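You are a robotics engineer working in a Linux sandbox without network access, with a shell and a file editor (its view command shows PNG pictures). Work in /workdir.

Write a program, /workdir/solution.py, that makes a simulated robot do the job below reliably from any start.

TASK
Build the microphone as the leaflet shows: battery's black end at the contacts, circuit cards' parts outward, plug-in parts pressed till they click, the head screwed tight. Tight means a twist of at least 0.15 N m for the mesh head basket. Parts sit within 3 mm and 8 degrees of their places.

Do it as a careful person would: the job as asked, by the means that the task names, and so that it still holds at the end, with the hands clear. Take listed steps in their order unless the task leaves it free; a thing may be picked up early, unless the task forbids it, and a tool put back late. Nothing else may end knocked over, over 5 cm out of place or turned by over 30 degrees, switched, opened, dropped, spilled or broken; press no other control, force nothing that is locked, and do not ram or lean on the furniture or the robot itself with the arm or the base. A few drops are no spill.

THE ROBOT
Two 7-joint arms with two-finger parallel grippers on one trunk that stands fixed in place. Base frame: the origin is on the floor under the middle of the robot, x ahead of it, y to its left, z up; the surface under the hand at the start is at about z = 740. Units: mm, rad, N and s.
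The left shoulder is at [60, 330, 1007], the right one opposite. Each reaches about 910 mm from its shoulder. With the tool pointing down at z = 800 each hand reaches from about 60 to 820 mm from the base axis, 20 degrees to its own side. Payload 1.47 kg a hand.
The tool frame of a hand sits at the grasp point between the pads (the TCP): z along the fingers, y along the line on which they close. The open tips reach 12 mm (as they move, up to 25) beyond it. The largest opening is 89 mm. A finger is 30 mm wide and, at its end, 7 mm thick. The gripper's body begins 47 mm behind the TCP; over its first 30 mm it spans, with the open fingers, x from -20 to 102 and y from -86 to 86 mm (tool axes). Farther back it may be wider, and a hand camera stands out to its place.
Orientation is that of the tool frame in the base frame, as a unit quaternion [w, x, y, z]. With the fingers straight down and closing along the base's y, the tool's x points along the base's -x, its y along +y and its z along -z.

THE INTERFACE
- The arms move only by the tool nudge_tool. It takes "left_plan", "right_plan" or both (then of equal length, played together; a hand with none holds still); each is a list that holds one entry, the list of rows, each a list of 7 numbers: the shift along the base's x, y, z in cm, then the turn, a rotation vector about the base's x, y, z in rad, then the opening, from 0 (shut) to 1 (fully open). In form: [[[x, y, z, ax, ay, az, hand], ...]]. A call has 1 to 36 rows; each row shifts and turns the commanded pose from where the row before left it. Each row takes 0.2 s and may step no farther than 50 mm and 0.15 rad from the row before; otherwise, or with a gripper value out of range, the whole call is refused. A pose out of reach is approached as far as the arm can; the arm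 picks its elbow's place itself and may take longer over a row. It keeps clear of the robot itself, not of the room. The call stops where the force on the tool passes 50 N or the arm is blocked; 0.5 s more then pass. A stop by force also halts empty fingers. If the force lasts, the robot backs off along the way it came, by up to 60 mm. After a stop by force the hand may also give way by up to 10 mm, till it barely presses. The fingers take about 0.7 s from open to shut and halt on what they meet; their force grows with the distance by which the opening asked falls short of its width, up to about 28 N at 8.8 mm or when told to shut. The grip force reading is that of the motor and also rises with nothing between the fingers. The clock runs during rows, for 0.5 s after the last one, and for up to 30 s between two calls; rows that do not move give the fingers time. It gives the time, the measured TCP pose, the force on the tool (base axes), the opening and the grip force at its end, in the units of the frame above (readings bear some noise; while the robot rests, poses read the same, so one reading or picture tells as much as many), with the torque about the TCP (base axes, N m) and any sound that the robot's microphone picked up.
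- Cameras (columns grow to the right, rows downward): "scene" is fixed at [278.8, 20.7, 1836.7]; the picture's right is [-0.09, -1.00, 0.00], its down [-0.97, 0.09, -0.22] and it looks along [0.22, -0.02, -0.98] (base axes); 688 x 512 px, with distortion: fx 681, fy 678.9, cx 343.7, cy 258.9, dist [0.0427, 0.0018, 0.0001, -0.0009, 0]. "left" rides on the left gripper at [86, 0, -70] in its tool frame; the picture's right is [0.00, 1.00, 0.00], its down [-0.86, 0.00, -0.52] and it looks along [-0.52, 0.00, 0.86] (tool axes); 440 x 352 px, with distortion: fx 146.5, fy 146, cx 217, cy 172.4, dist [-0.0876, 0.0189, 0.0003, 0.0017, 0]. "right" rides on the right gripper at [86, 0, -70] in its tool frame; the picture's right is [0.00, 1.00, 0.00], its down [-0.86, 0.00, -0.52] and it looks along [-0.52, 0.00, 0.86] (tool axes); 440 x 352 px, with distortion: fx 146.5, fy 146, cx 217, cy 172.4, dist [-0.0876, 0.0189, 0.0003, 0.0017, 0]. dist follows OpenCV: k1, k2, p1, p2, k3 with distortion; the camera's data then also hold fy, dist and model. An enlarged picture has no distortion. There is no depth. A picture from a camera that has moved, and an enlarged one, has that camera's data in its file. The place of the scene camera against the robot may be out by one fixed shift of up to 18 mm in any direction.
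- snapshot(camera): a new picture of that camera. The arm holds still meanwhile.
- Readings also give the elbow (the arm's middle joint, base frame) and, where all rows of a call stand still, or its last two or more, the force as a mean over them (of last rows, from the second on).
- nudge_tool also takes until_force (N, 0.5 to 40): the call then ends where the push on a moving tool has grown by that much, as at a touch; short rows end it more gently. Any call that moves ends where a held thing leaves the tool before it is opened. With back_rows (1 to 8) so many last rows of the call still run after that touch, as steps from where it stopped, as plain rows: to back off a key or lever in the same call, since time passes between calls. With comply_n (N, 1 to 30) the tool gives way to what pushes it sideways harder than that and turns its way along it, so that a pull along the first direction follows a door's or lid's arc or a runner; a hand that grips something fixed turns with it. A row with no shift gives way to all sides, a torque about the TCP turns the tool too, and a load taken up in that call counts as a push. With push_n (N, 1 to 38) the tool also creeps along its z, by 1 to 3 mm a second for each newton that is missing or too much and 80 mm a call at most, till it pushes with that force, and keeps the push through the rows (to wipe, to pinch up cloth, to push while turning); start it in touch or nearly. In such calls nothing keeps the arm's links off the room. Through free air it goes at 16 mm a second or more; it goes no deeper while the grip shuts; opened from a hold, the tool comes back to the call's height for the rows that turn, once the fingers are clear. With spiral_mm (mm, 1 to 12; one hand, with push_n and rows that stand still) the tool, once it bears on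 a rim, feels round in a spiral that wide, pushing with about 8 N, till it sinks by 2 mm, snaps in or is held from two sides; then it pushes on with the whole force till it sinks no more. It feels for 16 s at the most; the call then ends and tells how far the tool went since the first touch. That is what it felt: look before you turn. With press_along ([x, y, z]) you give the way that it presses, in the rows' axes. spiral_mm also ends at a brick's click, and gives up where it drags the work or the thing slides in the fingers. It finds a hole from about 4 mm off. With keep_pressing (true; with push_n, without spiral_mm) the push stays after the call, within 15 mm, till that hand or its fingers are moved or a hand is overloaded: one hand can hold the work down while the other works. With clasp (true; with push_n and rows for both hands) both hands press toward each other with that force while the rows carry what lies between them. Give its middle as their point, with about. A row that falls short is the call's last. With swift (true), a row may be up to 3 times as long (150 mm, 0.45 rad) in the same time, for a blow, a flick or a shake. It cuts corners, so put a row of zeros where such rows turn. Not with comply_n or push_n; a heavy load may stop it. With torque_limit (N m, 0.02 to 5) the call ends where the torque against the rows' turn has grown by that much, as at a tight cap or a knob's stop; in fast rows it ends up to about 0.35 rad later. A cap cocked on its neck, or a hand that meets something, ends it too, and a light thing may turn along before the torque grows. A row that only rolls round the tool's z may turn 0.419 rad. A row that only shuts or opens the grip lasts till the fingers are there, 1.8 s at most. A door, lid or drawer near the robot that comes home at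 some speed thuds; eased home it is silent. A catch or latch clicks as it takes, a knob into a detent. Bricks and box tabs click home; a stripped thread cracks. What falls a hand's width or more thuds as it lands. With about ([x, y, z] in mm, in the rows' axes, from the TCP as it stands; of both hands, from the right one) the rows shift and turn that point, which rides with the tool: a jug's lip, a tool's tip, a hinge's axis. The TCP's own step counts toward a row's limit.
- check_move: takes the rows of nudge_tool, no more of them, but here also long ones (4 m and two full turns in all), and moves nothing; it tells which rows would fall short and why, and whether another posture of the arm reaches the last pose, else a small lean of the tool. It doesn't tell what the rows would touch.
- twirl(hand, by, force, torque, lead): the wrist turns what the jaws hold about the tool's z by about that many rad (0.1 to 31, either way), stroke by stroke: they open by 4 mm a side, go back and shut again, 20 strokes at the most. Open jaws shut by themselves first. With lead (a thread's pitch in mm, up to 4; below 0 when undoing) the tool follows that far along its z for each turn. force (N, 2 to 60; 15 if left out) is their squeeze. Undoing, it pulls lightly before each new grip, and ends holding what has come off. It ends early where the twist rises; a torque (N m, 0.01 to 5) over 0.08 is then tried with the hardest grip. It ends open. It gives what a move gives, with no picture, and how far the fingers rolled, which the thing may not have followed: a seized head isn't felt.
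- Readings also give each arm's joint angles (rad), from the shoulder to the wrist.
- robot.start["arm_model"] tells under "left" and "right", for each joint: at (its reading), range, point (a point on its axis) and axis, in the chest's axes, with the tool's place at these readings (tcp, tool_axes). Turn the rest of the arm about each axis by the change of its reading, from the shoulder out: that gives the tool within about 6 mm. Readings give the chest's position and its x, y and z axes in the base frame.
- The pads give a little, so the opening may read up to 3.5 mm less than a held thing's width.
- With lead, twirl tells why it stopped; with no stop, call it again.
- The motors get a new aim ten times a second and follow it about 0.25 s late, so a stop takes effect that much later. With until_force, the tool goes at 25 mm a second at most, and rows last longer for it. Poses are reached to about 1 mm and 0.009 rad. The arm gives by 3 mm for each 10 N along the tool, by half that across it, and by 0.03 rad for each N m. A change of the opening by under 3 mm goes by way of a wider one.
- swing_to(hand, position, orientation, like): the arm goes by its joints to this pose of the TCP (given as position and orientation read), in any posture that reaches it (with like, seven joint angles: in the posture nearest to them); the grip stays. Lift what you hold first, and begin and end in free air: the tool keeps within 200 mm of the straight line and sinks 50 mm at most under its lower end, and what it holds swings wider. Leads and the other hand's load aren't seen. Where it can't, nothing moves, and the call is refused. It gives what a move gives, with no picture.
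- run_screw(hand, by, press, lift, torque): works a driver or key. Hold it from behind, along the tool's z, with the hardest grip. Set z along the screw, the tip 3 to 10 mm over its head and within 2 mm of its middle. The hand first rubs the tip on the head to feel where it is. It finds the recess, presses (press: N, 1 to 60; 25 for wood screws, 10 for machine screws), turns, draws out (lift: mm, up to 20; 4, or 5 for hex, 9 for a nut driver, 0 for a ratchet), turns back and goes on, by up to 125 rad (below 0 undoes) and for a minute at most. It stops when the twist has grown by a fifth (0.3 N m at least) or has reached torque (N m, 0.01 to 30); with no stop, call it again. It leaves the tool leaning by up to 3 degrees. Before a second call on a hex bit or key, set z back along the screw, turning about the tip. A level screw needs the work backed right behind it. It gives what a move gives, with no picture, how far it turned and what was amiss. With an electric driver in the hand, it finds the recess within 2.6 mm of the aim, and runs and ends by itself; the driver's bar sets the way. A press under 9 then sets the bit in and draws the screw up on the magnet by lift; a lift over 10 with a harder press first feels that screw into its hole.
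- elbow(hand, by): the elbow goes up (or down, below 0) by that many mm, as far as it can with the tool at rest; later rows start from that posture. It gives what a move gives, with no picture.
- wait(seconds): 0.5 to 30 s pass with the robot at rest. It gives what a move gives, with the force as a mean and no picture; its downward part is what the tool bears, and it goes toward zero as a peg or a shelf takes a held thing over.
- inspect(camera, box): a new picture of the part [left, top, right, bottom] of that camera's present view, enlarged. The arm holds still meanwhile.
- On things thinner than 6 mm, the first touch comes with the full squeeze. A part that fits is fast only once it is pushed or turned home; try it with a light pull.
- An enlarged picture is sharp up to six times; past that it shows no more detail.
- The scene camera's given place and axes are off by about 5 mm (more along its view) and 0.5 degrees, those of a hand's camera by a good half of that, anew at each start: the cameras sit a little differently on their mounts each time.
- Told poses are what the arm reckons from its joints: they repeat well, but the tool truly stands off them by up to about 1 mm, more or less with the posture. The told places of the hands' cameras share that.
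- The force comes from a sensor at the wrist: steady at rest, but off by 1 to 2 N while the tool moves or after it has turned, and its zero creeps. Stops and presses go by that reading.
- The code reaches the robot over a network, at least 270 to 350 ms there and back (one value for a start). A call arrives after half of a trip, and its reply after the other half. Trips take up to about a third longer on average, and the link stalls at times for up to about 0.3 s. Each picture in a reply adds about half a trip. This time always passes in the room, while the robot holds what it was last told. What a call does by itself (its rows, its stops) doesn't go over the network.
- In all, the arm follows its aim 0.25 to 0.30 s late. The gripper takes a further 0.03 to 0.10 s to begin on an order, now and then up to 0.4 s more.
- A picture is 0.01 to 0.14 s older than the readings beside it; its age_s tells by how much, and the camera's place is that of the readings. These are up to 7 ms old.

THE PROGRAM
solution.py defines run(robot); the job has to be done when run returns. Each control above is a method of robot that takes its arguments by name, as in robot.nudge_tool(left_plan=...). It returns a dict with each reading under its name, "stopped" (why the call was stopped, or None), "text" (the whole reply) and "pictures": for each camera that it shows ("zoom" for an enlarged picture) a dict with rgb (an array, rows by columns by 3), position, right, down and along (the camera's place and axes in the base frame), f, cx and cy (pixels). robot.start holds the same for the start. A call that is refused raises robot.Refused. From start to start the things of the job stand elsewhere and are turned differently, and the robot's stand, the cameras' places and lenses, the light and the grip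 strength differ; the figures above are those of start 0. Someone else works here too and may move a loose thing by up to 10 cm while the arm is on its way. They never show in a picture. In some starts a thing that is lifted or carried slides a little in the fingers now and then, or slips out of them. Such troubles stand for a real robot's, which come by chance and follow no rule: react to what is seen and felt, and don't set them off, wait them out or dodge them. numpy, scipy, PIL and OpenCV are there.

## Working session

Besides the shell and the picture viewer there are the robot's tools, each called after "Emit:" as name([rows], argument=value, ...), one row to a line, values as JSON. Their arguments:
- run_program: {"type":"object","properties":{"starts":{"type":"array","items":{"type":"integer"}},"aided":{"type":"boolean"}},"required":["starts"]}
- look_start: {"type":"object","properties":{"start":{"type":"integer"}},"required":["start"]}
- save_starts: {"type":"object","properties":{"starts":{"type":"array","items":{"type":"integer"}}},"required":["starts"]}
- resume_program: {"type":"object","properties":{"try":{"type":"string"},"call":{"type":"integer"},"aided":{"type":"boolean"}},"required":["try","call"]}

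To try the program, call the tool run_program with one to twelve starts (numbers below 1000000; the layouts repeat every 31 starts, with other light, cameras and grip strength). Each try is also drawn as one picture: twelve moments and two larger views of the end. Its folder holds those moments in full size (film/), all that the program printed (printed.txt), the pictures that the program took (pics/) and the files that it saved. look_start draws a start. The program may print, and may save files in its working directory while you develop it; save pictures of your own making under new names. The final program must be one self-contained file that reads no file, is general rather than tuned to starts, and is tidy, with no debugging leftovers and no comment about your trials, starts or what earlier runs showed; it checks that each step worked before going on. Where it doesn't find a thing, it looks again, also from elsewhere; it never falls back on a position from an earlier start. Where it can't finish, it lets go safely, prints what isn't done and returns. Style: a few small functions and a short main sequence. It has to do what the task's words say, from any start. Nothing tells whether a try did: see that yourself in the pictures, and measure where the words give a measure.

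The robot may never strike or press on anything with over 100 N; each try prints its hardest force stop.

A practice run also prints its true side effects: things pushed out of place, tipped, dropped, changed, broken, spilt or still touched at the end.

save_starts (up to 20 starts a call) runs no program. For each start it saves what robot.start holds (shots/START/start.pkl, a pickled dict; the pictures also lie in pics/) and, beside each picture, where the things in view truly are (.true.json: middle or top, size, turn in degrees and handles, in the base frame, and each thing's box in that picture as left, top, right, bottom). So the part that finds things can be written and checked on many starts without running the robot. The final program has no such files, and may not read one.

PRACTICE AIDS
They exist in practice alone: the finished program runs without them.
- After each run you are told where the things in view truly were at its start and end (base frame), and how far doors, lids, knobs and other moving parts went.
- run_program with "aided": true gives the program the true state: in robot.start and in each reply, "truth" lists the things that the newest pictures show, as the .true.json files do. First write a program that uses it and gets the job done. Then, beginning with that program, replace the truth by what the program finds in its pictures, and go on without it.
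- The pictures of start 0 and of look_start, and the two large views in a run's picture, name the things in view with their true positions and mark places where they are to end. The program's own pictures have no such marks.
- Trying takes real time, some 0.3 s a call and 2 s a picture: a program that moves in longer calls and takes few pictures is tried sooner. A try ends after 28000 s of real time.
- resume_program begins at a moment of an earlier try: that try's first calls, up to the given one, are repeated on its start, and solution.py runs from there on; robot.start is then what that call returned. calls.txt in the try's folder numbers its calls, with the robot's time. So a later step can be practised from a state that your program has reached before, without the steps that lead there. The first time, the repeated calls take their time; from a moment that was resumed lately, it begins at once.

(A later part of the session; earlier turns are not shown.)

```bash
cd /workdir; cat src/g_plan.py src/h_bench.py
```

```text
# ---------------------------------------------------------------- choosing a grip

# Grips that differ only in where the pads lie: the tool's poses in the part's frame, how poorly
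# each holds, and the part's width there.
Grips = namedtuple("Grips", "poses costs width")
# A place for the tool, with the arm's joints and the fingers' opening there.
Stand = namedtuple("Stand", "pose joints opening")
Plan = namedtuple("Plan", "cost hand grip width stand")


def likenesses(kind):
    """The turns that leave a part as it is."""
    count = PARTS[kind].turns or 24
    turns = [turn(Z, 360 * k / count) for k in range(count)]
    if kind in REVERSIBLE:
        turns += [T @ pose(2 * SHAPES[kind].centre) @ turn(X, 180) for T in turns]
    return np.array(turns)


def nearest_likeness(kind, T, reference):
    """The pose that looks like T and is turned least from reference."""
    options = T @ likenesses(kind)
    T = options[np.einsum("nij,ij->n", options[:, :3, :3], reference[:3, :3]).argmax()]
    return T if PARTS[kind].turns else T @ turn(Z, heading(T[:3, :3].T @ reference[:3, 0]))


def pad_cost(patch, forward, aside, end, weight, middle):
    """How poorly a pad holds this patch when it points forward and its end lies there; the weight acts at middle."""
    inward = np.c_[(end - patch) @ forward, 16 - np.abs((patch - end) @ aside), 36 - (end - patch) @ forward].min(axis=1)
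    held = patch[inward > 0]
    if len(held) < 2 or inward.max() < 2.9:
        return np.inf
    spread = np.sqrt(held.var(axis=0).sum()) + 1
    lever = norm(held.mean(axis=0) - middle)
    off_middle = (held.mean(axis=0) - end) @ aside
    return (2.5 / spread) ** 2 + (5.5 / inward.max()) ** 2 + weight * lever / spread / 5 + (off_middle / 12) ** 2


@functools.cache
def grips(kind):
    """The ways to hold a part, by pinch and lean of the tool."""
    part, tree, found = PARTS[kind], cKDTree(SHAPES[kind].points), []
    for pinch, lean in itertools.product(part.pinches, range(-165, 181, 15)):
        patch = np.array(list(itertools.product(*[np.linspace(a, b, int((b - a) / 1.5) + 1) for a, b in pinch[2:]])))
        forward, aside = turn(X, lean)[1:3, 1:3] @ [0, -1], turn(X, lean)[1:3, 1]
        spheres, span = hand_balls(pinch.width + 0.8), max(8, np.ptp(patch @ aside) / 2 - 6)
        ends = [((patch @ forward).min() + depth) * forward + ((patch @ aside).mean() + offset) * aside
                for depth in (3, 4, 5, 6, 7.5, 9, 12, 16, 22, 30, 38, 46) for offset in np.linspace(-span, span, 5)]
        middle = place(inverse(pinch.frame), part.middle * Z)[1:]
        costs = np.array([pad_cost(patch, forward, aside, end, part.weight, middle) for end in ends])
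        spots = np.array([pinch.frame @ pose((0, *(end - tip(pinch.width) * forward))) for end in ends])[costs < 8]
        for side in (1, -1) if part.turns == 1 else (1,):
            poses = spots @ (turn(X, lean) @ turn(Z, 90 * side) @ DOWN)
            gaps = tree.query(carried(poses, spheres)[..., :3], distance_upper_bound=50)[0] - spheres[:, 3]
            fine = (gaps.min(axis=1) > -0.2) & (gaps[:, -len(BODY_BALLS):].min(axis=1) > 6)
            if fine.any():
                from_foot = (norm(place_all(poses, tip(pinch.width) * Z)) / 105) ** 3
                found.append(Grips(poses[fine], (costs[costs < 8] + from_foot + 0.25 * slopes(poses) ** 2)[fine], pinch.width))
    return found


def corner_grips():
    """Grips on a card's faces that leave the other corner of its top free."""
    poses = [turn(Z, flip) @ pose((4.5, 0, 53 + lean / 8)) @ turn(Y, lean) @ pose((16, 0, tip(2))) @ turn(Z, roll) @ DOWN
             for flip, lean, roll in itertools.product((0, 180), (0, 20, 40, 60, 75), (0, 180))]
    return [Grips(T[None], np.ones(1), 2) for T in poses]


def slopes(poses):
    """How far the tool leans from straight down, in rad."""
    return np.arccos(np.clip(-poses[:, 2, 2], -1, 1))


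def room_costs(space, poses, width, opening, slack=0.0):
    """How cramped a hand is at each of these poses, shut and open, and on its way back from there."""
    fingers = carried(poses, np.vstack([finger_balls(width), finger_balls(opening)]))
    body = carried(poses, BODY_BALLS)
    costs, low = np.full(len(poses), np.inf), space.above(fingers)
    clear = (low > 0.3 - slack) & (space.above(body) > 8 - 2 * slack)
    if clear.any():
        back = np.c_[-poses[clear, :3, 2], np.zeros(clear.sum())][:, None]
        near = np.minimum(space.beside(fingers[clear], 6), space.beside(fingers[clear, 1::2] + 25 * back, 6))
        wide = np.min([space.beside(body[clear] + way, 20) for way in (0, 50 * back, 100 * back, [0, 0, 45, 0])], axis=0)
        cost = 2 * (1 - near / 6) ** 2 + 2 * (1 - wide / 20) ** 2 + 2 * np.clip(1 - low[clear] / 3, 0, 1) ** 2
        costs[clear] = np.where((near > 0.3 - slack) & (wide > 5 - 2 * slack), cost, np.inf)
    return costs


def reach_costs(hand, space, poses, lift, back=0.0):
    """How strained the arm is at each of these poses and when raised and drawn back from there; and its joints."""
    costs, joints = np.full(len(poses), np.inf), np.zeros((len(poses), 7))
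    tried = np.flatnonzero((norm(place_all(poses, -150 * Z) - hand.arm.shoulder) < 800) & (slopes(poses) < 1.85))
    tried = tried[space.gap(carried(poses[tried] @ pose(-15 * Z), BODY_BALLS[::3]), 1) > -10]
    if len(tried):
        joints[tried], ok = hand.arm.solve(poses[tried])
        tried = tried[ok]
    if len(tried):
        raised, ok = hand.arm.solve(pose(lift * Z) @ poses[tried] @ pose(-back * Z), joints[tried])
        links = hand.arm.link_balls(hand.arm.forward(joints[tried])[1])
        gap = np.minimum(space.gap(links), norm(links[..., :3] - hand.other.arm.shoulder).min(axis=1) - 250)
        strain = hand.arm.strain(joints[tried]) + hand.arm.strain(raised) / 2
        across = (np.maximum(-hand.side * poses[tried, 1, 3], 0) / 350) ** 2
        costs[tried] = np.where(ok & (gap > 5), strain + across + 1 - gap / 25 + 0.4 * slopes(poses[tried]) ** 2, np.inf)
    for T in hand.failed_at:
        costs += 3 * ((norm(poses[:, :3, 3] - T[:3, 3]) < 60) & (np.einsum("nij,ij->n", poses[:, :3, :3], T[:3, :3]) > 2.8))
    return costs, joints


def place_all(poses, point):
    return poses[:, :3, :3] @ point + poses[:, :3, 3]


class Site:
    """Where a hand is to take or put a part: the poses that the part may have there, and the room round it."""

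    def __init__(self, space, poses, lift, back, openings, costs=0.0):
        self.space, self.poses, self.retreat, self.openings = space, np.asarray(poses), (lift, back), openings
        self.costs, self.slack = costs, 0.0

    def reach(self, hand, families):
        """For each family of grips (row) and pose of the part (column) the cost of reaching there."""
        middles = np.array([family.poses[family.costs.argmin()] for family in families])
        costs, _ = reach_costs(hand, self.space, (self.poses[None] @ middles[:, None]).reshape(-1, 4, 4), *self.retreat)
        return costs.reshape(len(families), -1) + self.costs

    def room(self, family, reach):
        """For each grip of a family the least cost here, and the tool's pose and the opening for it."""
        order = np.argsort(reach)[:np.isfinite(reach).sum()]
        openings = [min(family.width + extra, WIDE) for extra in self.openings]
        for columns in np.array_split(order, -(-len(order) // 8))[:12]:
            poses = self.poses[columns][None] @ family.poses[:, None]
            costs = np.stack([room_costs(self.space, poses.reshape(-1, 4, 4), family.width, opening, self.slack)
                              .reshape(poses.shape[:2]) + reach[columns] + 0.7 * k for k, opening in enumerate(openings)], axis=2)
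            if np.isfinite(costs).any():
                break
        column, opening = np.unravel_index(costs.reshape(len(poses), -1).argmin(axis=1), costs.shape[1:])
        return costs.min(axis=(1, 2)), poses[np.arange(len(poses)), column], np.array(openings)[opening]

    def stand(self, hand, T, opening):
        reach, joints = reach_costs(hand, self.space, T[None], *self.retreat)
        return Stand(T, joints[0], opening) if np.isfinite(reach[0]) else None


def reachable(hand, families, sites):
    """The families with which this hand reaches all sites, each with its costs of reaching them."""
    entries = [(family,) for family in families]
    for site in sites:
        rows = site.reach(hand, [entry[0] for entry in entries]) if entries else []
        entries = [(*entry, row) for entry, row in zip(entries, rows) if np.isfinite(row).any()]
    return entries


def best_plan(hands, families, *sites):
    """The hand and grip that serve these sites best, with its stand at the first; None if there is none."""
    ranked = [(family.costs.min() + sum(row.min() for row in rows), hand, family, rows)
              for hand in hands for family, *rows in reachable(hand, families, sites)]
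    best, enough = None, np.inf
    for bound, hand, family, rows in sorted(ranked, key=lambda entry: entry[0]):
        if bound >= enough:
            break
        totals, rooms = family.costs, []
        for site, row in zip(sites, rows):
            if np.isfinite(totals).any():
                rooms.append(site.room(family, row))
                totals = totals + rooms[-1][0]
        for k in np.argsort(totals)[:3]:
            if totals[k] < (best.cost if best else np.inf):
                stands = [site.stand(hand, poses[k], openings[k]) for site, (_, poses, openings) in zip(sites, rooms)]
                if all(stands):
                    best = Plan(totals[k], hand, family.poses[k], family.width, stands[0])
                    enough = bound + 0.4 * (best.cost - bound) - 0.1
    return best


def onward_costs(hands, families, here, there):
    """For each pose of the site here, about what it costs to bring the part from it to the site there."""
    best = np.full(len(here.poses), np.inf)
    for hand in hands:
        for family, second, first in reachable(hand, families, (there, here)):
            costs, columns = family.costs + there.room(family, second)[0], np.flatnonzero(np.isfinite(first))
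            poses = (here.poses[columns][None] @ family.poses[np.isfinite(costs), None]).reshape(-1, 4, 4)
            low = here.space.above(carried(poses, hand_balls(family.width))).reshape(-1, len(columns))
            costs = np.where(low > 0.5, costs[np.isfinite(costs), None] + 2 * np.clip(1 - low / 3, 0, 1) ** 2, np.inf)
            best[columns] = np.minimum(best[columns], first[columns] + costs.min(axis=0, initial=np.inf))
    return best


def all_plans(hand, families, site):
    """The best plan of each family with which this hand serves a site."""
    return list(filter(None, [best_plan([hand], [family], site) for family, _ in reachable(hand, families, [site])]))


def meeting(space, *plans):
    """The easiest place in the air for two hands to hold one part: its cost, and the plans with their stands there."""
    poses = np.array([pose((x, y, 970)) @ turn(Z, yaw)
                      for x, y, yaw in itertools.product((420, 520), (-70, 70), range(0, 360, 15))])
    costs, joints = zip(*[reach_costs(plan.hand, space, poses @ plan.grip, 0, 70) for plan in plans])
    links = [plan.hand.arm.link_balls(plan.hand.arm.forward(q)[1]) for plan, q in zip(plans, joints)]
    bodies = [carried(poses @ plan.grip, BODY_BALLS) for plan in plans]
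    gaps = np.min([(norm(a[:, :, None, :3] - b[:, None, :, :3]) - a[:, :, None, 3] - b[:, None, :, 3]).min(axis=(1, 2))
                   for a, b in (links, (links[0], bodies[1]), (links[1], bodies[0]))], axis=0)
    costs = np.where(gaps > 40, sum(costs) + 60 / gaps, np.inf)
    k = costs.argmin()
    return costs[k], [plan._replace(stand=Stand(poses[k] @ plan.grip, q[k], plan.width + 10)) for plan, q in zip(plans, joints)]


def best_pass(space, givings, takings):
    """The best way to pass a part between two such plans: the first with its whole cost, and both as they meet."""
    pairs = []
    for giving in givings:
        beside = Space(place(giving.grip, cloud(hand_balls(giving.width + 4))), Floor(pose(-1000 * Z)))
        pairs += [(giving.cost + taking.cost + room_costs(beside, taking.grip[None], taking.width, taking.width + 10, -3.5)[0],
                   giving, taking) for taking in takings]
    options = []
    for cost, giving, taking in sorted(pairs, key=lambda pair: pair[0])[:8]:
        extra, met = meeting(space, giving, taking)
        options += [(giving._replace(cost=cost + extra), met)] * bool(np.isfinite(cost + extra))
    return min(options, key=lambda option: option[0].cost, default=(None, None))


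def wobble(kind, T):
    """How easily a part that rests at T, on a floor at height 0, tips over."""
    corners = place(T, SHAPES[kind].corners)
    _, footprint, _ = cv2.minAreaRect(corners[corners[:, 2] < 1.5, :2].astype(np.float32))
    return (place(T, PARTS[kind].middle * Z)[2] / (min(footprint) + 1)) ** 2


# ---------------------------------------------------------------- keeping track of the bench

STATIONS = [(460, 240), (540, 420), (380, 170), (580, 220)]  # where the hands look from, each on its side


def station_pose(hand, number):
    x, y = STATIONS[number % len(STATIONS)]
    return pose((x, y * hand.side, 1200)) @ turn(Y, -15) @ turn(Z, 180) @ DOWN


def overview(hand):
    ys = sorted([-140 * hand.side, 690 * hand.side])
    view = hand.overview(np.array([225, ys[0]]), np.array([970, ys[1]]))
    dumpview(view, 'over_%s_%d' % (hand.name, CALLS[0])) #DEV
    return view


class Bench:
    """The hands, and what is known of the things on the table."""

    def __init__(self, robot):
        self.sounds = []
        self.hands = [Hand(robot, name, self.sounds) for name in ("left", "right")]
        self.hands[1].other, self.hands[0].other = self.hands
        self.base, self.holders, self.leaflet = Thing("base"), Thing("holders"), Thing("leaflet")
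        self.loose = [Thing(step.kind) for step in STEPS]
        self.in_holders = {}
        for kind, T in HELD:
            self.in_holders[next(part for part in self.loose if part.kind == kind and part not in self.in_holders)] = T
        self.parked, self.uncalibrated, self.surveys, self.stale = set(), [], 0, True
        self.setbacks = (Setback, robot.Refused)

    @property
    def mat(self):
        return self.holders.pose

    @property
    def floor(self):
        return Floor(self.mat, self.base.pose)

    @property
    def clicked(self):
        """Whether the part at hand was heard to snap in, and not to pop out since."""
        return self.sounds[-1:] == ["snap"]

    def things(self, *without):
        """All that stands on the table in a known place."""
        without = [*without, *[hand.load for hand in self.hands]]
        return [thing for thing in (self.base, self.holders, self.leaflet, *self.loose)
                if thing.pose is not None and thing not in without]

    def space(self, *without, headroom=0.0):
        """The room that all other things leave free; headroom keeps the arms over things that are not known yet."""
        points = np.vstack([place(thing.pose, thing.shape.points) for thing in self.things(*without)])
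        return Space(points, Floor(shifted(self.mat, headroom * Z)))

    def others(self, *without):
        return [(thing.shape, thing.pose) for thing in self.things(*without)]

    def park(self, hand, space=None):
        if hand not in self.parked:
            hand.travel(space or self.space(), pose((190, 620 * hand.side, 1130)) @ turn(Z, 180 + 65 * hand.side) @ DOWN)
            self.parked.add(hand)

    def use(self, hand, space=None):
        """Takes the other hand out of this one's way."""
        self.park(hand.other, space)
        self.parked.discard(hand)
        return hand

    def sights(self, hand_views, point, *without):
        """Sights in which all things but these are struck out."""
        sights = [Sight(view, hand.white, point, self.base.pose) for hand, view in hand_views]
        for sight, thing in itertools.product(sights, self.things(*without)):
            sight.cover(thing.shape.pieces[thing is self.base:], thing.pose)
        return sights

    def find_base(self, hand_views):
        """Finds the desk base anew in overviews."""
        plain = Thing("base")
        sights = [Sight(view, hand.white, self.mat[:3, 3]) for hand, view in hand_views]
        for sight in sights:
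            sight.keep_to_table()
            sight.cover(self.leaflet.shape.pieces, self.leaflet.pose)
        find_parts([plain], sights, Floor(self.mat))
        log('base found', plain.quality, shortpose(plain.pose)) #DEV
        if plain.quality < 0.4:
            raise Setback("the desk base is not to be seen")
        self.base.pose = plain.pose

    def first_look(self):
        """Finds the mat, the leaflet and the desk base from high above."""
        for number in range(len(STATIONS)):
            try:
                for hand in self.hands:
                    hand.swing(station_pose(hand, number))
                hand_views = [(hand, overview(hand)) for hand in self.hands]
                for hand, view in hand_views:
                    hand.white = mat_tint(view)
                sights = [Sight(view, hand.white, view.eye * [1, 1, 0] + TABLE * Z) for hand, view in hand_views]
                self.set_mat(find_mat(sights))
                self.leaflet.pose = find_leaflet(sights, self.mat)
                self.find_base(hand_views)
                return hand_views
            except self.setbacks as setback:
                print(setback)
        raise Setback("the kit is not to be seen")

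    def set_mat(self, T):
        self.holders.pose = T
        for part, place_on_mat in self.in_holders.items():
            part.pose = T @ place_on_mat

    def calibrate(self, hand, first_view):
        """Finds how the hand's camera sits, from the fingers and from views of the desk base or the holders."""
        space = self.space(headroom=112)
        self.use(hand, space)
        target, middle = self.base, place(self.base.pose, TOP * Z)
        if norm((middle - hand.arm.shoulder)[:2]) > 700:
            target, middle = self.holders, place(self.mat, (-290 * hand.side * np.sign(-self.mat[1, 0]), 50, 10))
        out, views = heading(middle - hand.arm.shoulder), [first_view]
        for yaw, rise in ((90, 58), (180, 75), (270, 58)):
            level = turn(Z, out + yaw * hand.side) @ DOWN
            eye = middle + (np.cos(np.radians(rise)) * level[:3, 0] / np.sin(np.radians(rise)) + Z) * (980 - middle[2])
            tools = [turn(turn(Z, out)[:3, 1], -lean) @ level for lean in (rise // 5, 25, 40)]
            tools = np.array([shifted(T, eye - place(T, CAMERA[:3, 3])) for T in tools])
            postures, ok = hand.arm.solve(tools)
            for k in np.flatnonzero(ok & (space.gap(carried(tools, hand.balls())) > 10))[:1]:
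                hand.travel(space, tools[k], postures[k])
                views.append(hand.view(middle[None], 125))
                dumpview(views[-1], 'calib_%d' % CALLS[0]) #DEV
        T, correction = fit_mount(target.shape, target.pose, views, finger_shape(hand.opening))
        hand.mount = nudged(hand.mount, correction)
        log('calib', hand.name, target.kind, len(views), shortpose(T), correction * [1, 1, 1, 57, 57, 57]) #DEV
        if target is self.base:
            self.base.pose = T
        self.park(hand, space)

    def survey(self):
        """Looks the whole bench over, each time from other places, and finds the loose parts."""
        self.surveys += 1
        for hand in sorted(self.hands, key=lambda hand: hand in self.parked):
            self.parked.discard(hand)
            hand.travel(self.space(headroom=112), station_pose(hand, self.surveys - 1))
            if not hand.load and hand.asked != WIDE:
                hand.grip(WIDE)
        self.read_overviews([(hand, overview(hand)) for hand in self.hands])
        self.stale = False

    def read_overviews(self, hand_views):
        views, level = [view for _, view in hand_views], trust((5, 5, 0.01), (0.002, 0.002, 1))
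        self.set_mat(fit(MAT_WITH_HOLDERS, self.mat, views, level, self.others(self.holders), 4.0))
        self.leaflet.pose = fit_leaflet(self.leaflet.pose, self.sights(hand_views, self.mat[:3, 3], self.leaflet, *self.loose))
        fits = [(fit(self.base.shape, self.base.pose, [view], level, reach=4.0), view) for view in views]
        share = max(support(self.base.shape, T, [view])[0] for T, view in fits)
        log('survey base %.2f' % share, 'mat', shortpose(self.mat)) #DEV
        if share < 0.45:
            self.find_base(hand_views)
        parts = [part for part in self.loose if part not in (*self.in_holders, *[hand.load for hand in self.hands])]
        sights = self.sights(hand_views, self.mat[:3, 3], *parts)
        for sight in sights:
            sight.keep_to_table()
        find_parts(parts, sights, self.floor)
        log('survey', ' '.join('%s %.2f%s' % (p.kind, p.quality, offtruth(p)) for p in parts)) #DEV

    def examine(self, hand, part, views):
        """Finds a part exactly in close views."""
        level, before = trust((3, 3, 0.01), 0.002), part.pose
        self.holders.pose = fit(MAT_WITH_HOLDERS, self.mat, views, level, self.others(self.holders), 4.0)
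        for thing in self.things(part):
            if thing in self.loose and norm(thing.centre - part.centre) < thing.shape.radius + part.shape.radius + 25:
                thing.pose = fit(thing.shape, thing.pose, views, trust(1.5, 2), self.others(thing), 2.0)
        sights, others = self.sights([(hand, view) for view in views], part.centre, part), self.others(part)
        if part in self.in_holders:
            poses = [fit(part.shape, before, views, trust((3, 3, 0.7), (2, 2, 1)), others, 4.0)]
        else:
            poses = [rest_fit(part.kind, before, views, self.floor, others)]
            poses += search(part.kind, place(before, part.shape.bulk), sights, self.floor, others, 5 if part.shape.radius > 20 else 8)
        guesses = [judge(part.shape, T, sights, others) for T in poses]
        if part not in self.in_holders and support(part.shape, max(guesses, key=merit).pose, views, others)[0] < 0.55:
            guesses += [judge(part.shape, T, sights, others) for T in search_propped(part.shape, before, sights, self.floor, others)]
        best = max(guesses, key=lambda guess: merit(guess) * (1.04 if guess is guesses[0] else 1))
        log('examine', part.kind, ['%.0f/%.2f' % (g.score, g.quality) for g in (guesses[0], best)], len(guesses), 'sup %.2f' % support(part.shape, best.pose, views, others)[0], shortpose(best.pose), difference(part.pose, nearest_likeness(part.kind, best.pose, part.pose), part.shape.centre) * [1, 1, 1, 57, 57, 57]) #DEV
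        for v in views: dumpview(v, 'exam_%d_%d' % (CALLS[0], views.index(v)), kind=part.kind, T=best.pose, T0=part.pose, white=hand.white, mat=self.mat, base=self.base.pose, things=[(t.kind, t.pose) for t in self.things(part)]) #DEV
        if best.quality < 0.2 and support(part.shape, best.pose, views, others)[0] < 0.45:
            self.lose(part)
            raise Setback("the %s is not where it was seen" % part.kind)
        part.pose, part.examined = nearest_likeness(part.kind, best.pose, part.pose), True

    def refit_base(self, wide_views, close_views):
        """Finds the desk base exactly, most of all where the close views show it."""
        shape, others = self.base.shape, self.others(self.base)
        T = fit(shape, self.base.pose, wide_views, trust((4, 4, 0.7), (0.15, 0.15, 2)), others, 4.0)
        exact = fit(shape, T, close_views, trust((0.6, 0.6, 0.4), (0.03, 0.03, 0.1)), others, 1.0)
        shares = [support(shape, T, wide_views, others)[0], support(shape, exact, close_views, others)[0]]
        log('refit base', np.round(shares, 2), difference(self.base.pose, T) * [1, 1, 1, 57, 57, 57], difference(T, exact)[:3], shortpose(exact)) #DEV
        for v in close_views: dumpview(v, 'site_%d_%d' % (CALLS[0], close_views.index(v)), T=exact, blockers=[b[1] for b in v.blockers], built=BUILT[:]) #DEV
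        if min(shares) < 0.33:
            self.stale = True
            raise Setback("the desk base is not where it was seen")
        self.base.pose = exact

    def lose(self, part):
        part.not_at.append(part.centre)
        part.pose = None
        self.in_holders.pop(part, None)

    def free_spots(self, part):
        """Places on the mat with room for a part, the handiest first."""
        points = np.array([(x, y, 0) for x, y in grid(MAT[0] / 2, 15)])
        points = place(self.mat, points[np.all(np.abs(points[:, :2]) < MAT[:2] / 2 - part.shape.radius - 5, axis=1)])
        room = self.space(part).tree.query(points + 10 * Z)[0] - part.shape.radius
        far = np.max([norm(points - hand.arm.shoulder * [1, 1, 0] - points * Z) for hand in self.hands], axis=0)
        costs = 4 * np.clip(1 - room / 70, 0, None) ** 2 + ((far - 560) / 130) ** 2
        return distinct(part.shape, [pose(points[k]) for k in np.argsort(costs) if room[k] > -part.shape.radius / 2], 90, 1, 4)

    def build_in(self, part, seat):
        BUILT.append((part.kind, seat)) #DEV
        self.loose.remove(part)
        self.sounds.clear()
        self.base.shape = Shape(*self.base.shape.pieces, *[piece.moved(seat) for piece in part.shape.pieces])
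        for hand in self.hands:
            hand.failed_at.clear()
```

```bash
cd /workdir; cat src/b_shapes.py src/c_fit.py
```

```text
# ---------------------------------------------------------------- the kit

def rounded(width, depth, radius, z0, z1):
    return np.vstack([lathe((2 * radius, z0), (2 * radius, z1), x=a * (width / 2 - radius), y=b * (depth / 2 - radius),
                            sides=16) for a in (-1, 1) for b in (-1, 1)])


def softened(size, centre, radius):
    """Corners of a box with rounded edges."""
    cuts = {*itertools.permutations((0, 0.8, 0.8)), *itertools.permutations((0.23, 0.23, 0.8))}
    return np.vstack([box(2, 2, -1, 1) * (np.divide(size, 2) - np.multiply(radius, cut)) for cut in cuts]) + centre


CELL = softened((26.4, 44, 16.9), (0, -2.3, 8.45), 2.2)
TABLE = 740.0
TOP = 24.0  # height of the desk base's top face
MAT = np.array([845.0, 325.5, 9.0])
MAT_RIM = 2.3  # how far the board under the mat stands out

SHAPES = {
    "base": Shape(
        Piece("slate", rounded(199.3, 169.3, 18, 1, TOP)),
        Piece("steel", drum(25.9, TOP, TOP + 14, y=40), box(16.7, 8.6, TOP, TOP + 14, y=40)),
        Piece("steel", box(23.6, 16.7, TOP, TOP + 14, y=-45), box(12.8, 6.7, TOP, TOP + 14, y=-45)),
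        Piece("grey", np.vstack([box(8, 8, TOP, TOP + 6.5, 66, 5), box(5.4, 5.4, TOP, TOP + 9, 66, 5)])),
        Piece("steel", lathe((5.9, TOP), (5.9, TOP + 12), (3.7, TOP + 15), x=66, y=-48, sides=16)),
        Piece("steel", lathe((11.6, TOP), (11.6, TOP + 1.8), x=66, y=-48, sides=6)),
        Piece("slate", box(33.4, 16.4, TOP, TOP + 12, -66, -4.65), box(27.6, 13.5, TOP, TOP + 12, -66, -6.1)),
        Piece("slate", box(33.4, 16.4, TOP, TOP + 12, -66, -45.35), box(27.6, 13.5, TOP, TOP + 12, -66, -43.9))),
    "battery": Shape(
        Piece("yellow", np.minimum(CELL, (np.inf, 9.3, np.inf))),
        Piece("black", np.maximum(CELL, (-np.inf, 9.3, -np.inf))),
        Piece("steel", wheel(7.8, 19.7, 24.2, 8.3, -6.4)),
        Piece("steel", wheel(6.2, 19.7, 24.2, 8.3, 6.4))),
    "rubber ring": Shape(Piece("red", drum(43.3, 0, 13), *bore(27, 0, 13, 1.5, 1.5))),
    "mute cap": Shape(Piece("red", box(17.5, 17.5, 0, 7.2), box(8.5, 8.5, 0, 7.2)), Piece("red", box(17.5, 17.5, 7.2, 14.7))),
    "gain knob": Shape(Piece("steel", lathe((25.3, 0), (25.3, 12), (24.2, 16.6), (22.5, 17.7)), drum(7.5, 0, 12))),
    "battery cover": Shape(Piece("grey", box(40.6, 63.6, 0, 19), box(35, 58.2, 0, 19)),
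                           Piece("grey", box(40.4, 63.4, 19, 21.3))),
    "frame": Shape(
        Piece("steel", box(16, 8, 0, 12, tip=2)),
        Piece("steel", lathe((36, 12), (46.8, 24.2), (48, 32.2))),
        Piece("steel", lathe((41.2, 32.2), (41.2, 36.6), (37, 38.3))),
        *[Piece("gold", box(7.1, 15.9, 38.3, 104, x=14.7 * side), box(3, 2.7, 38.3, 104, 12.65 * side, 4.2),
                box(3, 2.7, 38.3, 104, 12.65 * side, -4.2)) for side in (-1, 1)],
        *[Piece("steel", lathe((3.5, 104), (3.5, 110), (1.6, 112), x=16.45 * side, sides=12)) for side in (-1, 1)]),
    "card": Shape(
        Piece("green", box(27.7, 1.9, 0, 62)),
        Piece("blue", drum(5.4, 20, 32, 5.7, -3.8)),
        Piece("red", box(9, 4.9, 20, 31, -3.1, -3.4)),
        Piece("black", box(14, 2, 37, 43, y=-1.95))),
    "tube": Shape(Piece("teal", drum(47.9, 0, 72), *bore(42, 0, 72, 1.2, 1.2))),
    "deck": Shape(
        Piece("steel", drum(51.7, 0, 4), drum(4.3, 0, 4, 16.45), drum(4.3, 0, 4, -16.45)),
        Piece("steel", drum(43.1, 4, 18.8), drum(39, 4, 18.8)),
        Piece("steel", box(18.5, 13.7, 4, 13), box(10.7, 6.7, 4, 13))),
    "saddle": Shape(
        Piece("black", box(10, 6, 0, 8, tip=1.8)),
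        Piece("black", box(17.7, 12.9, 8, 24.9), box(8.7, 4.7, 17, 24.9))),
    "capsule": Shape(
        Piece("gold", box(8, 4, 0, 6.9, tip=1.3)),
        Piece("gold", box(13.8, 8.9, 6.9, 11.5)),
        Piece("steel", wheel(29.7, -4.5, 4.5, 25.1)),
        Piece("gold", wheel(22.9, -4.7, 4.7, 25.1))),
    "brass ring": Shape(Piece("gold", drum(51.5, 0, 7.9), *bore(44.6, 0, 7.9, 1.2, 1.2))),
    "basket": Shape(
        Piece("steel", drum(51.4, 0, 11.9), *bore(44.8, 0, 11.9, 1.4)),
        Piece("mesh", drum(50.2, 11.9, 56.8), drum(44.8, 11.9, 56.8)),
        Piece("steel", lathe((50.2, 56.8), (49, 60.5), (46.3, 64), (39.4, 68), (28, 71), (10, 72.7)))),
    "pop filter": Shape(
        Piece("black", box(12, 6, 0, 12, tip=1.8)),
        Piece("black", box(19.2, 13.4, 12, 44)),
        Piece("black", drum(7.5, 44, 109)),
        Piece("black", wheel(89.7, -4.9, 4.9, 153), wheel(77.4, -4.9, -1, 153), wheel(77.4, 1, 4.9, 153))),
    "mat": Shape(Piece("mat", box(*MAT[:2], -1, 0))),
    "holders": Shape(
        *[Piece("wood", box(41.8, 16, 0, 13.7, x, 105), box(29, 3, 0, 13.7, x, 105)) for x in (-260, -335)],
        Piece("wood", box(40, 40, 0, 13.7, -175, 100), box(17, 9, 0, 13.7, -175, 100)),
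        Piece("wood", box(25.6, 21.6, 0, 9, -375, 0), box(11, 7, 0, 9, -375, 0)),
        Piece("wood", box(25.6, 21.6, 0, 8.6, -330, -90), box(9, 5, 0, 8.6, -330, -90)),
        Piece("wood", drum(50, 0, 12, 185, 5)), Piece("wood", drum(40, 12, 18.5, 185, 5)),
        Piece("wood", box(40, 34, 0, 13.7, 320, 65), box(13, 7, 0, 13.7, 320, 65))),
    "leaflet": Shape(Piece("paper", place(turn(X, -20), box(420, 3, 0, 297))), Piece("paper", box(420, 190, 0, 1, y=100))),
}
MAT_WITH_HOLDERS = Shape(*SHAPES["mat"].pieces, *SHAPES["holders"].pieces)


class Setback(Exception):
    """A step did not work out."""


class Thing:
    def __init__(self, kind, T=None):
        self.kind, self.shape, self.pose = kind, SHAPES[kind], T
        self.quality, self.examined, self.fast = 0.0, False, False
        self.lost_at, self.not_at, self.leads = None, [], []

    @property
    def centre(self):
        return place(self.pose, self.shape.centre)

    @property
    def corners(self):
        return place(self.pose, self.shape.corners)


class Floor:
    """What things rest on: the table and the mat and, if its pose is given, the desk base and the holders."""

    def __init__(self, mat, base=None):
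        self.mat, self.slabs = mat, [(mat, MAT + 2 * MAT_RIM)]
        blocks = [(mat, piece) for piece in SHAPES["holders"].pieces] + [(base, SHAPES["base"].pieces[0])]
        for T, piece in blocks if base is not None else ():
            size = np.ptp(piece.corners, axis=0)
            self.slabs.append((T @ pose(piece.centre + size[2] / 2 * Z), size))

    def height(self, points, margin=0.0):
        """The height under these points, with all slabs widened by margin."""
        z = self.mat[2, 3] - MAT[2]
        for T, size in self.slabs:
            x, y, above = np.moveaxis(place(inverse(T), points), -1, 0)
            z = np.where((np.abs(x) < size[0] / 2 + margin) & (np.abs(y) < size[1] / 2 + margin), points[..., 2] - above, z)
        return z


# A pinch: a frame in the part whose x is the closing line, the width there, and the patch that the
# pads may hold (from, to along the frame's y; from, to along its z).
Pinch = namedtuple("Pinch", "frame width across heights")
# A part: how many turns about its axis look alike (0 if round), its weight in N, the height of its
# centre of mass, and its pinches.
Part = namedtuple("Part", "turns weight middle pinches")
FRONT, SIDE = np.eye(4), turn(Z, 90)


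def all_round(width, heights, step):
    return [Pinch(turn(Z, degrees), width, (0, 0), heights) for degrees in range(0, 180, step)]


def endwise(length, across, along):
    return Pinch(pose(length / 2 * Z) @ turn(Y, 90), length, across, along)


PARTS = {
    "base": Part(1, 8.0, 12, []),
    "battery": Part(1, 0.5, 8, [Pinch(FRONT, 26.4, (-23, 19), (1, 15.5)), Pinch(SIDE, 48.7, (-9, 9), (5, 12)),
                                endwise(16.6, (-23, 19), (-12, 12))]),
    "rubber ring": Part(0, 0.15, 6.5, [Pinch(FRONT, 43.7, (0, 0), (0, 13))]),
    "mute cap": Part(4, 0.05, 8, [Pinch(FRONT, 17.8, (-8, 8), (0, 14.5)), endwise(14.8, (-8, 8), (-8, 8))]),
    "gain knob": Part(0, 0.2, 9, [Pinch(FRONT, 25.3, (0, 0), (0, 12))]),
    "battery cover": Part(2, 0.2, 14, [Pinch(FRONT, 40.6, (-31, 31), (0, 21)), Pinch(SIDE, 63.6, (-20, 20), (0, 21))]),
    "frame": Part(2, 1.2, 38, [Pinch(SIDE, 16, (-18, 18), (40, 104)), Pinch(FRONT, 36.5, (-8, 8), (40, 104)),
                               *all_round(48, (24.2, 32.2), 20)]),
    "card": Part(1, 0.1, 30, [Pinch(SIDE, 2, (-14, 14), (50, 62)), Pinch(FRONT, 27.8, (-1, 1), (14, 62)),
                              Pinch(pose(0.4 * X), 16.1, (-5, -2), (20, 31))]),
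    "tube": Part(0, 1.0, 36, [Pinch(FRONT, 48, (0, 0), (0, 72))]),
    "deck": Part(2, 0.6, 6, [*all_round(43, (5, 18.5), 15), *all_round(51.8, (0, 4), 45)]),
    "saddle": Part(2, 0.05, 15, [Pinch(SIDE, 13, (-8.5, 8.5), (8, 25)), Pinch(FRONT, 17.8, (-6, 6), (8, 25)),
                                 endwise(25, (-3, 3), (-4, 4))]),
    "capsule": Part(2, 0.2, 23, [Pinch(SIDE, 9.8, (-10, 10), (16, 36)), endwise(40, (-2, 2), (-2, 2)),
                                 *[Pinch(pose(25.1 * Z) @ turn(Y, a), 29.9, (-4.5, 4.5), (0, 0)) for a in (0, 20, 40)]]),
    "brass ring": Part(0, 0.4, 4, [Pinch(FRONT, 51.6, (0, 0), (0, 8))]),
    "basket": Part(0, 0.6, 36, [Pinch(FRONT, 50.8, (0, 0), (13, 58))]),
    "pop filter": Part(2, 0.4, 115, [Pinch(SIDE, 10, (-10, 10), (190, 197)), Pinch(SIDE, 14, (-9, 9), (12, 44)),
                                     Pinch(FRONT, 20, (-6, 6), (12, 44)), *all_round(7.6, (46, 106), 20)]),
}
REVERSIBLE = ("rubber ring", "tube", "brass ring")

# Where parts stand in their holders, on the mat.
HELD = [("card", pose((-260, 105.3, 0)) @ turn(X, 2)), ("card", pose((-335, 105.3, 0)) @ turn(X, 2)),
        ("brass ring", pose((185, 5, 12))), ("pop filter", pose((320, 65, 2)))]

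# A step of the leaflet: the part, its place on the base, how far above that it first touches, how
# far above it the fingers may let go (the least first), and whether it clicks.
Step = namedtuple("Step", "kind seat entry drops clicks")

STEPS = [
    Step("battery", pose((-66, -25.3, TOP)), 12, (6, 8), False),
    Step("rubber ring", pose((0, 40, TOP)), 14, (0,), False),
    Step("mute cap", pose((66, 5, TOP + 2)), 7, (0,), True),
    Step("gain knob", pose((66, -48, TOP + 3)), 12, (0,), True),
    Step("battery cover", pose((-66, -25, TOP)), 12, (0,), True),
    Step("frame", pose((0, 40, 26)), 12, (0,), True),
    Step("card", pose((0, 35.8, 64.3)), 66, (22, 34, 46), False),
    Step("card", pose((0, 44.2, 64.3)) @ turn(Z, 180), 66, (22, 34, 46), False),
    Step("tube", pose((0, 40, 58.2)), 76, (0,), False),
    Step("deck", pose((0, 40, 130)), 8, (0,), True),
    Step("saddle", pose((0, 40, 136)), 8, (0,), True),
    Step("capsule", pose((0, 40, 154)), 7, (0,), True),
    Step("brass ring", pose((0, 40, 134)), 15, (2,), False),
    Step("basket", pose((0, 40, 142)), 7, (7,), False),
    Step("pop filter", pose((0, -45, 26)), 12, (0,), True),
]
# ---------------------------------------------------------------- fitting shapes to pictures

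SIZE_WEIGHT = 1 / 0.2 ** 2  # rounded edges make a shape look smaller or larger by about 0.2 mm


class View:
    """A picture without distortion, and the pose of the camera that took it."""

    def __init__(self, rgb, camera, f, centre, tool, opening):
        self.rgb, self.camera, self.f, self.centre = rgb, camera, f, np.asarray(centre, float)
        self.tool, self.opening = tool, opening
        self.blockers = [(hand_shape(round(opening)), tool)]
        smooth = cv2.GaussianBlur(rgb.astype(np.float32), (0, 0), 1.0)
        vivid = 2 * smooth - smooth.mean(axis=2, keepdims=True)
        self.slopes = [cv2.Sobel(vivid, cv2.CV_32F, *d, ksize=1) / 2 for d in ((1, 0), (0, 1))]
        grain = np.percentile(norm(self.slopes[0][::3, ::3]), 30)
        self.faint = 0.5 + 1.5 * float(grain) + 0.012 * norm(cv2.blur(smooth, (7, 7)))

    @property
    def eye(self):
        return self.camera[:3, 3]

    def unblocked(self, count):
        """The same view with only so many of its blockers: the hand is the first, its load the second."""
        view = copy.copy(self)
        view.blockers = self.blockers[:count]
        return view

    def project(self, points):
        local = place(inverse(self.camera), points)
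        return self.centre + self.f * local[..., :2] / np.maximum(local[..., 2:], 1.0)

    def scale(self, point):
        """Pixels per mm at this point."""
        return self.f / np.maximum((point - self.eye) @ self.camera[:3, 2], 30.0)

    def on_level(self, pixels, z):
        """The points at height z that show at these pixels."""
        flat = (np.asarray(pixels, float) - self.centre) / self.f
        ways = np.concatenate([flat, np.ones_like(flat[..., :1])], axis=-1) @ self.camera[:3, :3].T
        return self.eye + ways * ((z - self.eye[2]) / ways[..., 2])[..., None]

    def mask(self, corners, margin=0.0):
        """The pixels that a convex body with these corners covers, widened by margin mm."""
        canvas = np.zeros(self.rgb.shape[:2], np.uint8)
        corners = corners[(corners - self.eye) @ self.camera[:3, 2] > 5]
        if len(corners):
            outline = cv2.convexHull(self.project(corners).round().astype(np.int32))
            cv2.fillConvexPoly(canvas, outline, 1)
            cv2.polylines(canvas, [outline], True, 1, int(2 * margin * min(self.scale(corners.mean(axis=0)), 10)) + 1)
        return canvas > 0

    def shows(self, points, others=()):
        """Which points lie in the picture, hidden neither by the hand nor by the others (shape, pose)."""
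        uv = self.project(points)
        seen = np.all((uv > 2) & (uv < np.array(self.rgb.shape[1::-1]) - 3), axis=1)
        for shape, T in [*self.blockers, *others]:
            centre = place(T, shape.centre)
            near = seen & (norm(np.cross(centre - points, unit(self.eye - points))) < shape.radius)
            if near.any():
                seen[near] = ~shape.hides(place(inverse(T), points[near]), place(inverse(T), self.eye))
        return seen

    def outline(self, shape, T, others=()):
        """The edge points of a shape that show: places, pixels, normals in the picture and lengths in mm."""
        rows = shape.outline(place(inverse(T), self.eye))
        rows = rows[self.shows(place(T, rows[:, :3]), others)]
        points = place(T, rows[:, :3])
        uv = self.project(points)
        along = (self.project(place(T, rows[:, :3] + 0.1 * rows[:, 3:6])) - uv) / 0.1
        lengths = rows[:, 12] * norm(along) / self.scale(points)
        return points, uv, unit(along)[:, ::-1] * [1, -1], lengths

    def edges_near(self, uv, normals, reach):
        """For each pixel the offsets of the four clearest edges along its normal, and their clarity (0 to 1)."""
        steps = np.arange(-reach - 1, reach + 2)
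        along = normals[:, ::-1] * [-1, 1]
        slope_x = slope_y = 0
        for aside in (-1.5, 0, 1.5):
            grid = ((uv + aside * along)[:, None] + steps[:, None] * normals[:, None]).astype(np.float32)
            slope_x = slope_x + cv2.remap(self.slopes[0], grid, None, cv2.INTER_LINEAR) / 3
            slope_y = slope_y + cv2.remap(self.slopes[1], grid, None, cv2.INTER_LINEAR) / 3
        across = norm(slope_x * normals[:, :1, None] + slope_y * normals[:, 1:, None])
        askew = norm(slope_x * along[:, :1, None] + slope_y * along[:, 1:, None])
        before, here, after = across[:, :-2], across[:, 1:-1], across[:, 2:]
        strength = np.maximum(here - askew[:, 1:-1], 0) * ((here >= before) & (here > after))
        strength /= cv2.remap(self.faint, grid, None, cv2.INTER_NEAREST, borderMode=cv2.BORDER_REPLICATE)[:, 1:-1]
        offsets = steps[1:-1] + np.clip((before - after) / np.minimum(2 * (before + after - 2 * here), -1e-6), -1, 1)
        best = np.argsort(-strength, axis=1)[:, :4]
        strength = np.take_along_axis(strength, best, 1)
        return np.take_along_axis(offsets, best, 1), strength ** 2 / (strength ** 2 + 1)


def trust(shift, tilt, axes=np.eye(3), pivot=(0, 0, 0)):
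    """Weights for a pose known to so many mm along, and degrees about, axes through pivot (from the centre)."""
    weights, lever = np.zeros((6, 6)), np.eye(6)
    lever[:3, 3:] = np.cross(np.eye(3), pivot).T
    weights[:3, :3] = axes @ np.diag(np.ones(3) / np.square(shift)) @ axes.T
    weights[3:, 3:] = axes @ np.diag(np.ones(3) / np.square(np.radians(tilt))) @ axes.T
    return lever.T @ weights @ lever


def match_edges(view, shape, T, others, reach):
    """Edges within reach (mm) of a shape's outline: offsets in mm, clarities, lengths, and how the
    outline shifts with a step of the shape, with its size and with a step of the camera in the tool's axes."""
    points, uv, normals, lengths = view.outline(shape, T, others)
    if not len(points):
        return np.zeros((0, 4)), np.zeros((0, 4)), lengths, np.zeros((0, 13))
    centre, R, tool_axes = place(T, shape.centre), view.camera[:3, :3], view.tool[:3, :3]
    scale = np.median(view.scale(points))
    offsets, clarity = view.edges_near(uv, normals, int(max(3, reach * scale)))
    flat = (uv - view.centre) / view.f
    way = np.c_[normals, -np.sum(normals * flat, axis=1)] @ R.T
    way *= (view.f / scale / ((points - view.eye) @ R[:, 2]))[:, None]
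    slopes = np.c_[way, np.cross(points - centre, way), np.sum((points - centre) * way, axis=1) / shape.radius,
                   -way @ tool_axes, -np.cross(points - view.eye, way) @ tool_axes]
    return offsets / scale, clarity, lengths, slopes


def solve_step(matches, spreads, weights, pull):
    """The step that brings the outlines onto their edges, against a prior that pulls toward a step."""
    offsets, clarity, lengths, slopes = (np.concatenate(part) for part in zip(*matches))
    slopes, step = slopes[:, :len(pull)], np.zeros(len(pull))
    for spread in spreads:
        belief = clarity * np.exp(-0.5 * ((offsets - (slopes @ step)[:, None]) / spread) ** 2)
        belief *= (0.1 * lengths / (belief.sum(axis=1) + 0.15))[:, None] / max(spread, 0.3) ** 2
        step = np.linalg.solve(slopes.T @ (belief.sum(axis=1)[:, None] * slopes) + weights,
                               slopes.T @ (belief * offsets).sum(axis=1) + weights @ pull)
    return step


def edge_stages(views, point, reach):
    """Pairs of search reach and spreads, from coarse to as fine as the pictures allow."""
    finest = max(0.22, 0.7 / max(view.scale(point) for view in views))
    widths = [w for w in (8.0, 4.0, 2.0, 1.0) if 2.5 * finest < w <= max(reach, 1.0)]
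    return [(w * 1.5, np.geomspace(w / 2, w / 4, 6)) for w in widths] + [(4 * finest, [finest] * 6)]


def fit(shape, T, views, weights, others=(), reach=4.0, anchor=None):
    """The pose near T in which the shape's outline lies on the edges of the views."""
    anchor = T if anchor is None else anchor
    for width, spreads in edge_stages(views, place(T, shape.centre), reach):
        matches = [match_edges(view, shape, T, others, width) for view in views]
        pull = np.r_[difference(T, anchor, shape.centre), 0]
        T = nudged(T, solve_step(matches, spreads, block_diag(weights, SIZE_WEIGHT), pull)[:6], shape.centre)
    return T


def support(shape, T, views, others=()):
    """The share of the outline that lies on edges, and the length of the outline that shows."""
    found = total = 0.0
    for view in views:
        spread = max(0.35, 0.8 / view.scale(place(T, shape.centre)))
        offsets, clarity, lengths, _ = match_edges(view, shape, T, others, 2.5 * spread)
        found += lengths @ (clarity * np.exp(-0.5 * (offsets / spread) ** 2)).max(axis=1, initial=0)
        total += lengths.sum()
    return found / max(total, 1.0), total


def fit_mount(shape, T, views, fingers):
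    """The shape's pose, and the step (in the tool's axes) that corrects the camera that took all these views.

    The fingers are seen too, and the arm's told pose may be off a little in each view.
    """
    anchor, given, count = T, [view.camera for view in views], len(views)
    steps = np.zeros((count + 1, 6))
    weights = block_diag(trust(20, (0.4, 0.4, 5)), SIZE_WEIGHT, trust(3, 0.35), *[trust(0.5, 0.05)] * count)
    coarse, fine = edge_stages(views, T[:3, 3], 8.0), edge_stages(views, T[:3, 3], 2.0)
    for stage, (width, spreads) in enumerate(coarse + fine):
        matches = []
        for k, view in enumerate(views):
            *found, slopes = match_edges(view, shape, T, (), width)
            matches.append((*found, np.c_[slopes, np.kron(np.eye(count)[k], slopes[:, 7:])]))
            if stage >= len(coarse):
                bare = view.unblocked(0)
                bare.camera = remounted(given[k], view.tool, steps[0])
                *found, slopes = match_edges(bare, fingers, view.tool, (), width)
                matches.append((*found, np.c_[slopes * (np.arange(13) > 6), np.zeros((len(slopes), 6 * count))]))
        step = solve_step(matches, spreads, weights, np.r_[difference(T, anchor, shape.centre), 0, -steps.ravel()])
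        T, steps = nudged(T, step[:6], shape.centre), steps + step[7:].reshape(-1, 6)
        for view, camera, own in zip(views, given, steps[1:]):
            view.camera = remounted(camera, view.tool, steps[0] + own)
    return T, steps[0]


def remounted(camera, tool, step):
    return tool @ nudged(inverse(tool) @ camera, step)
```

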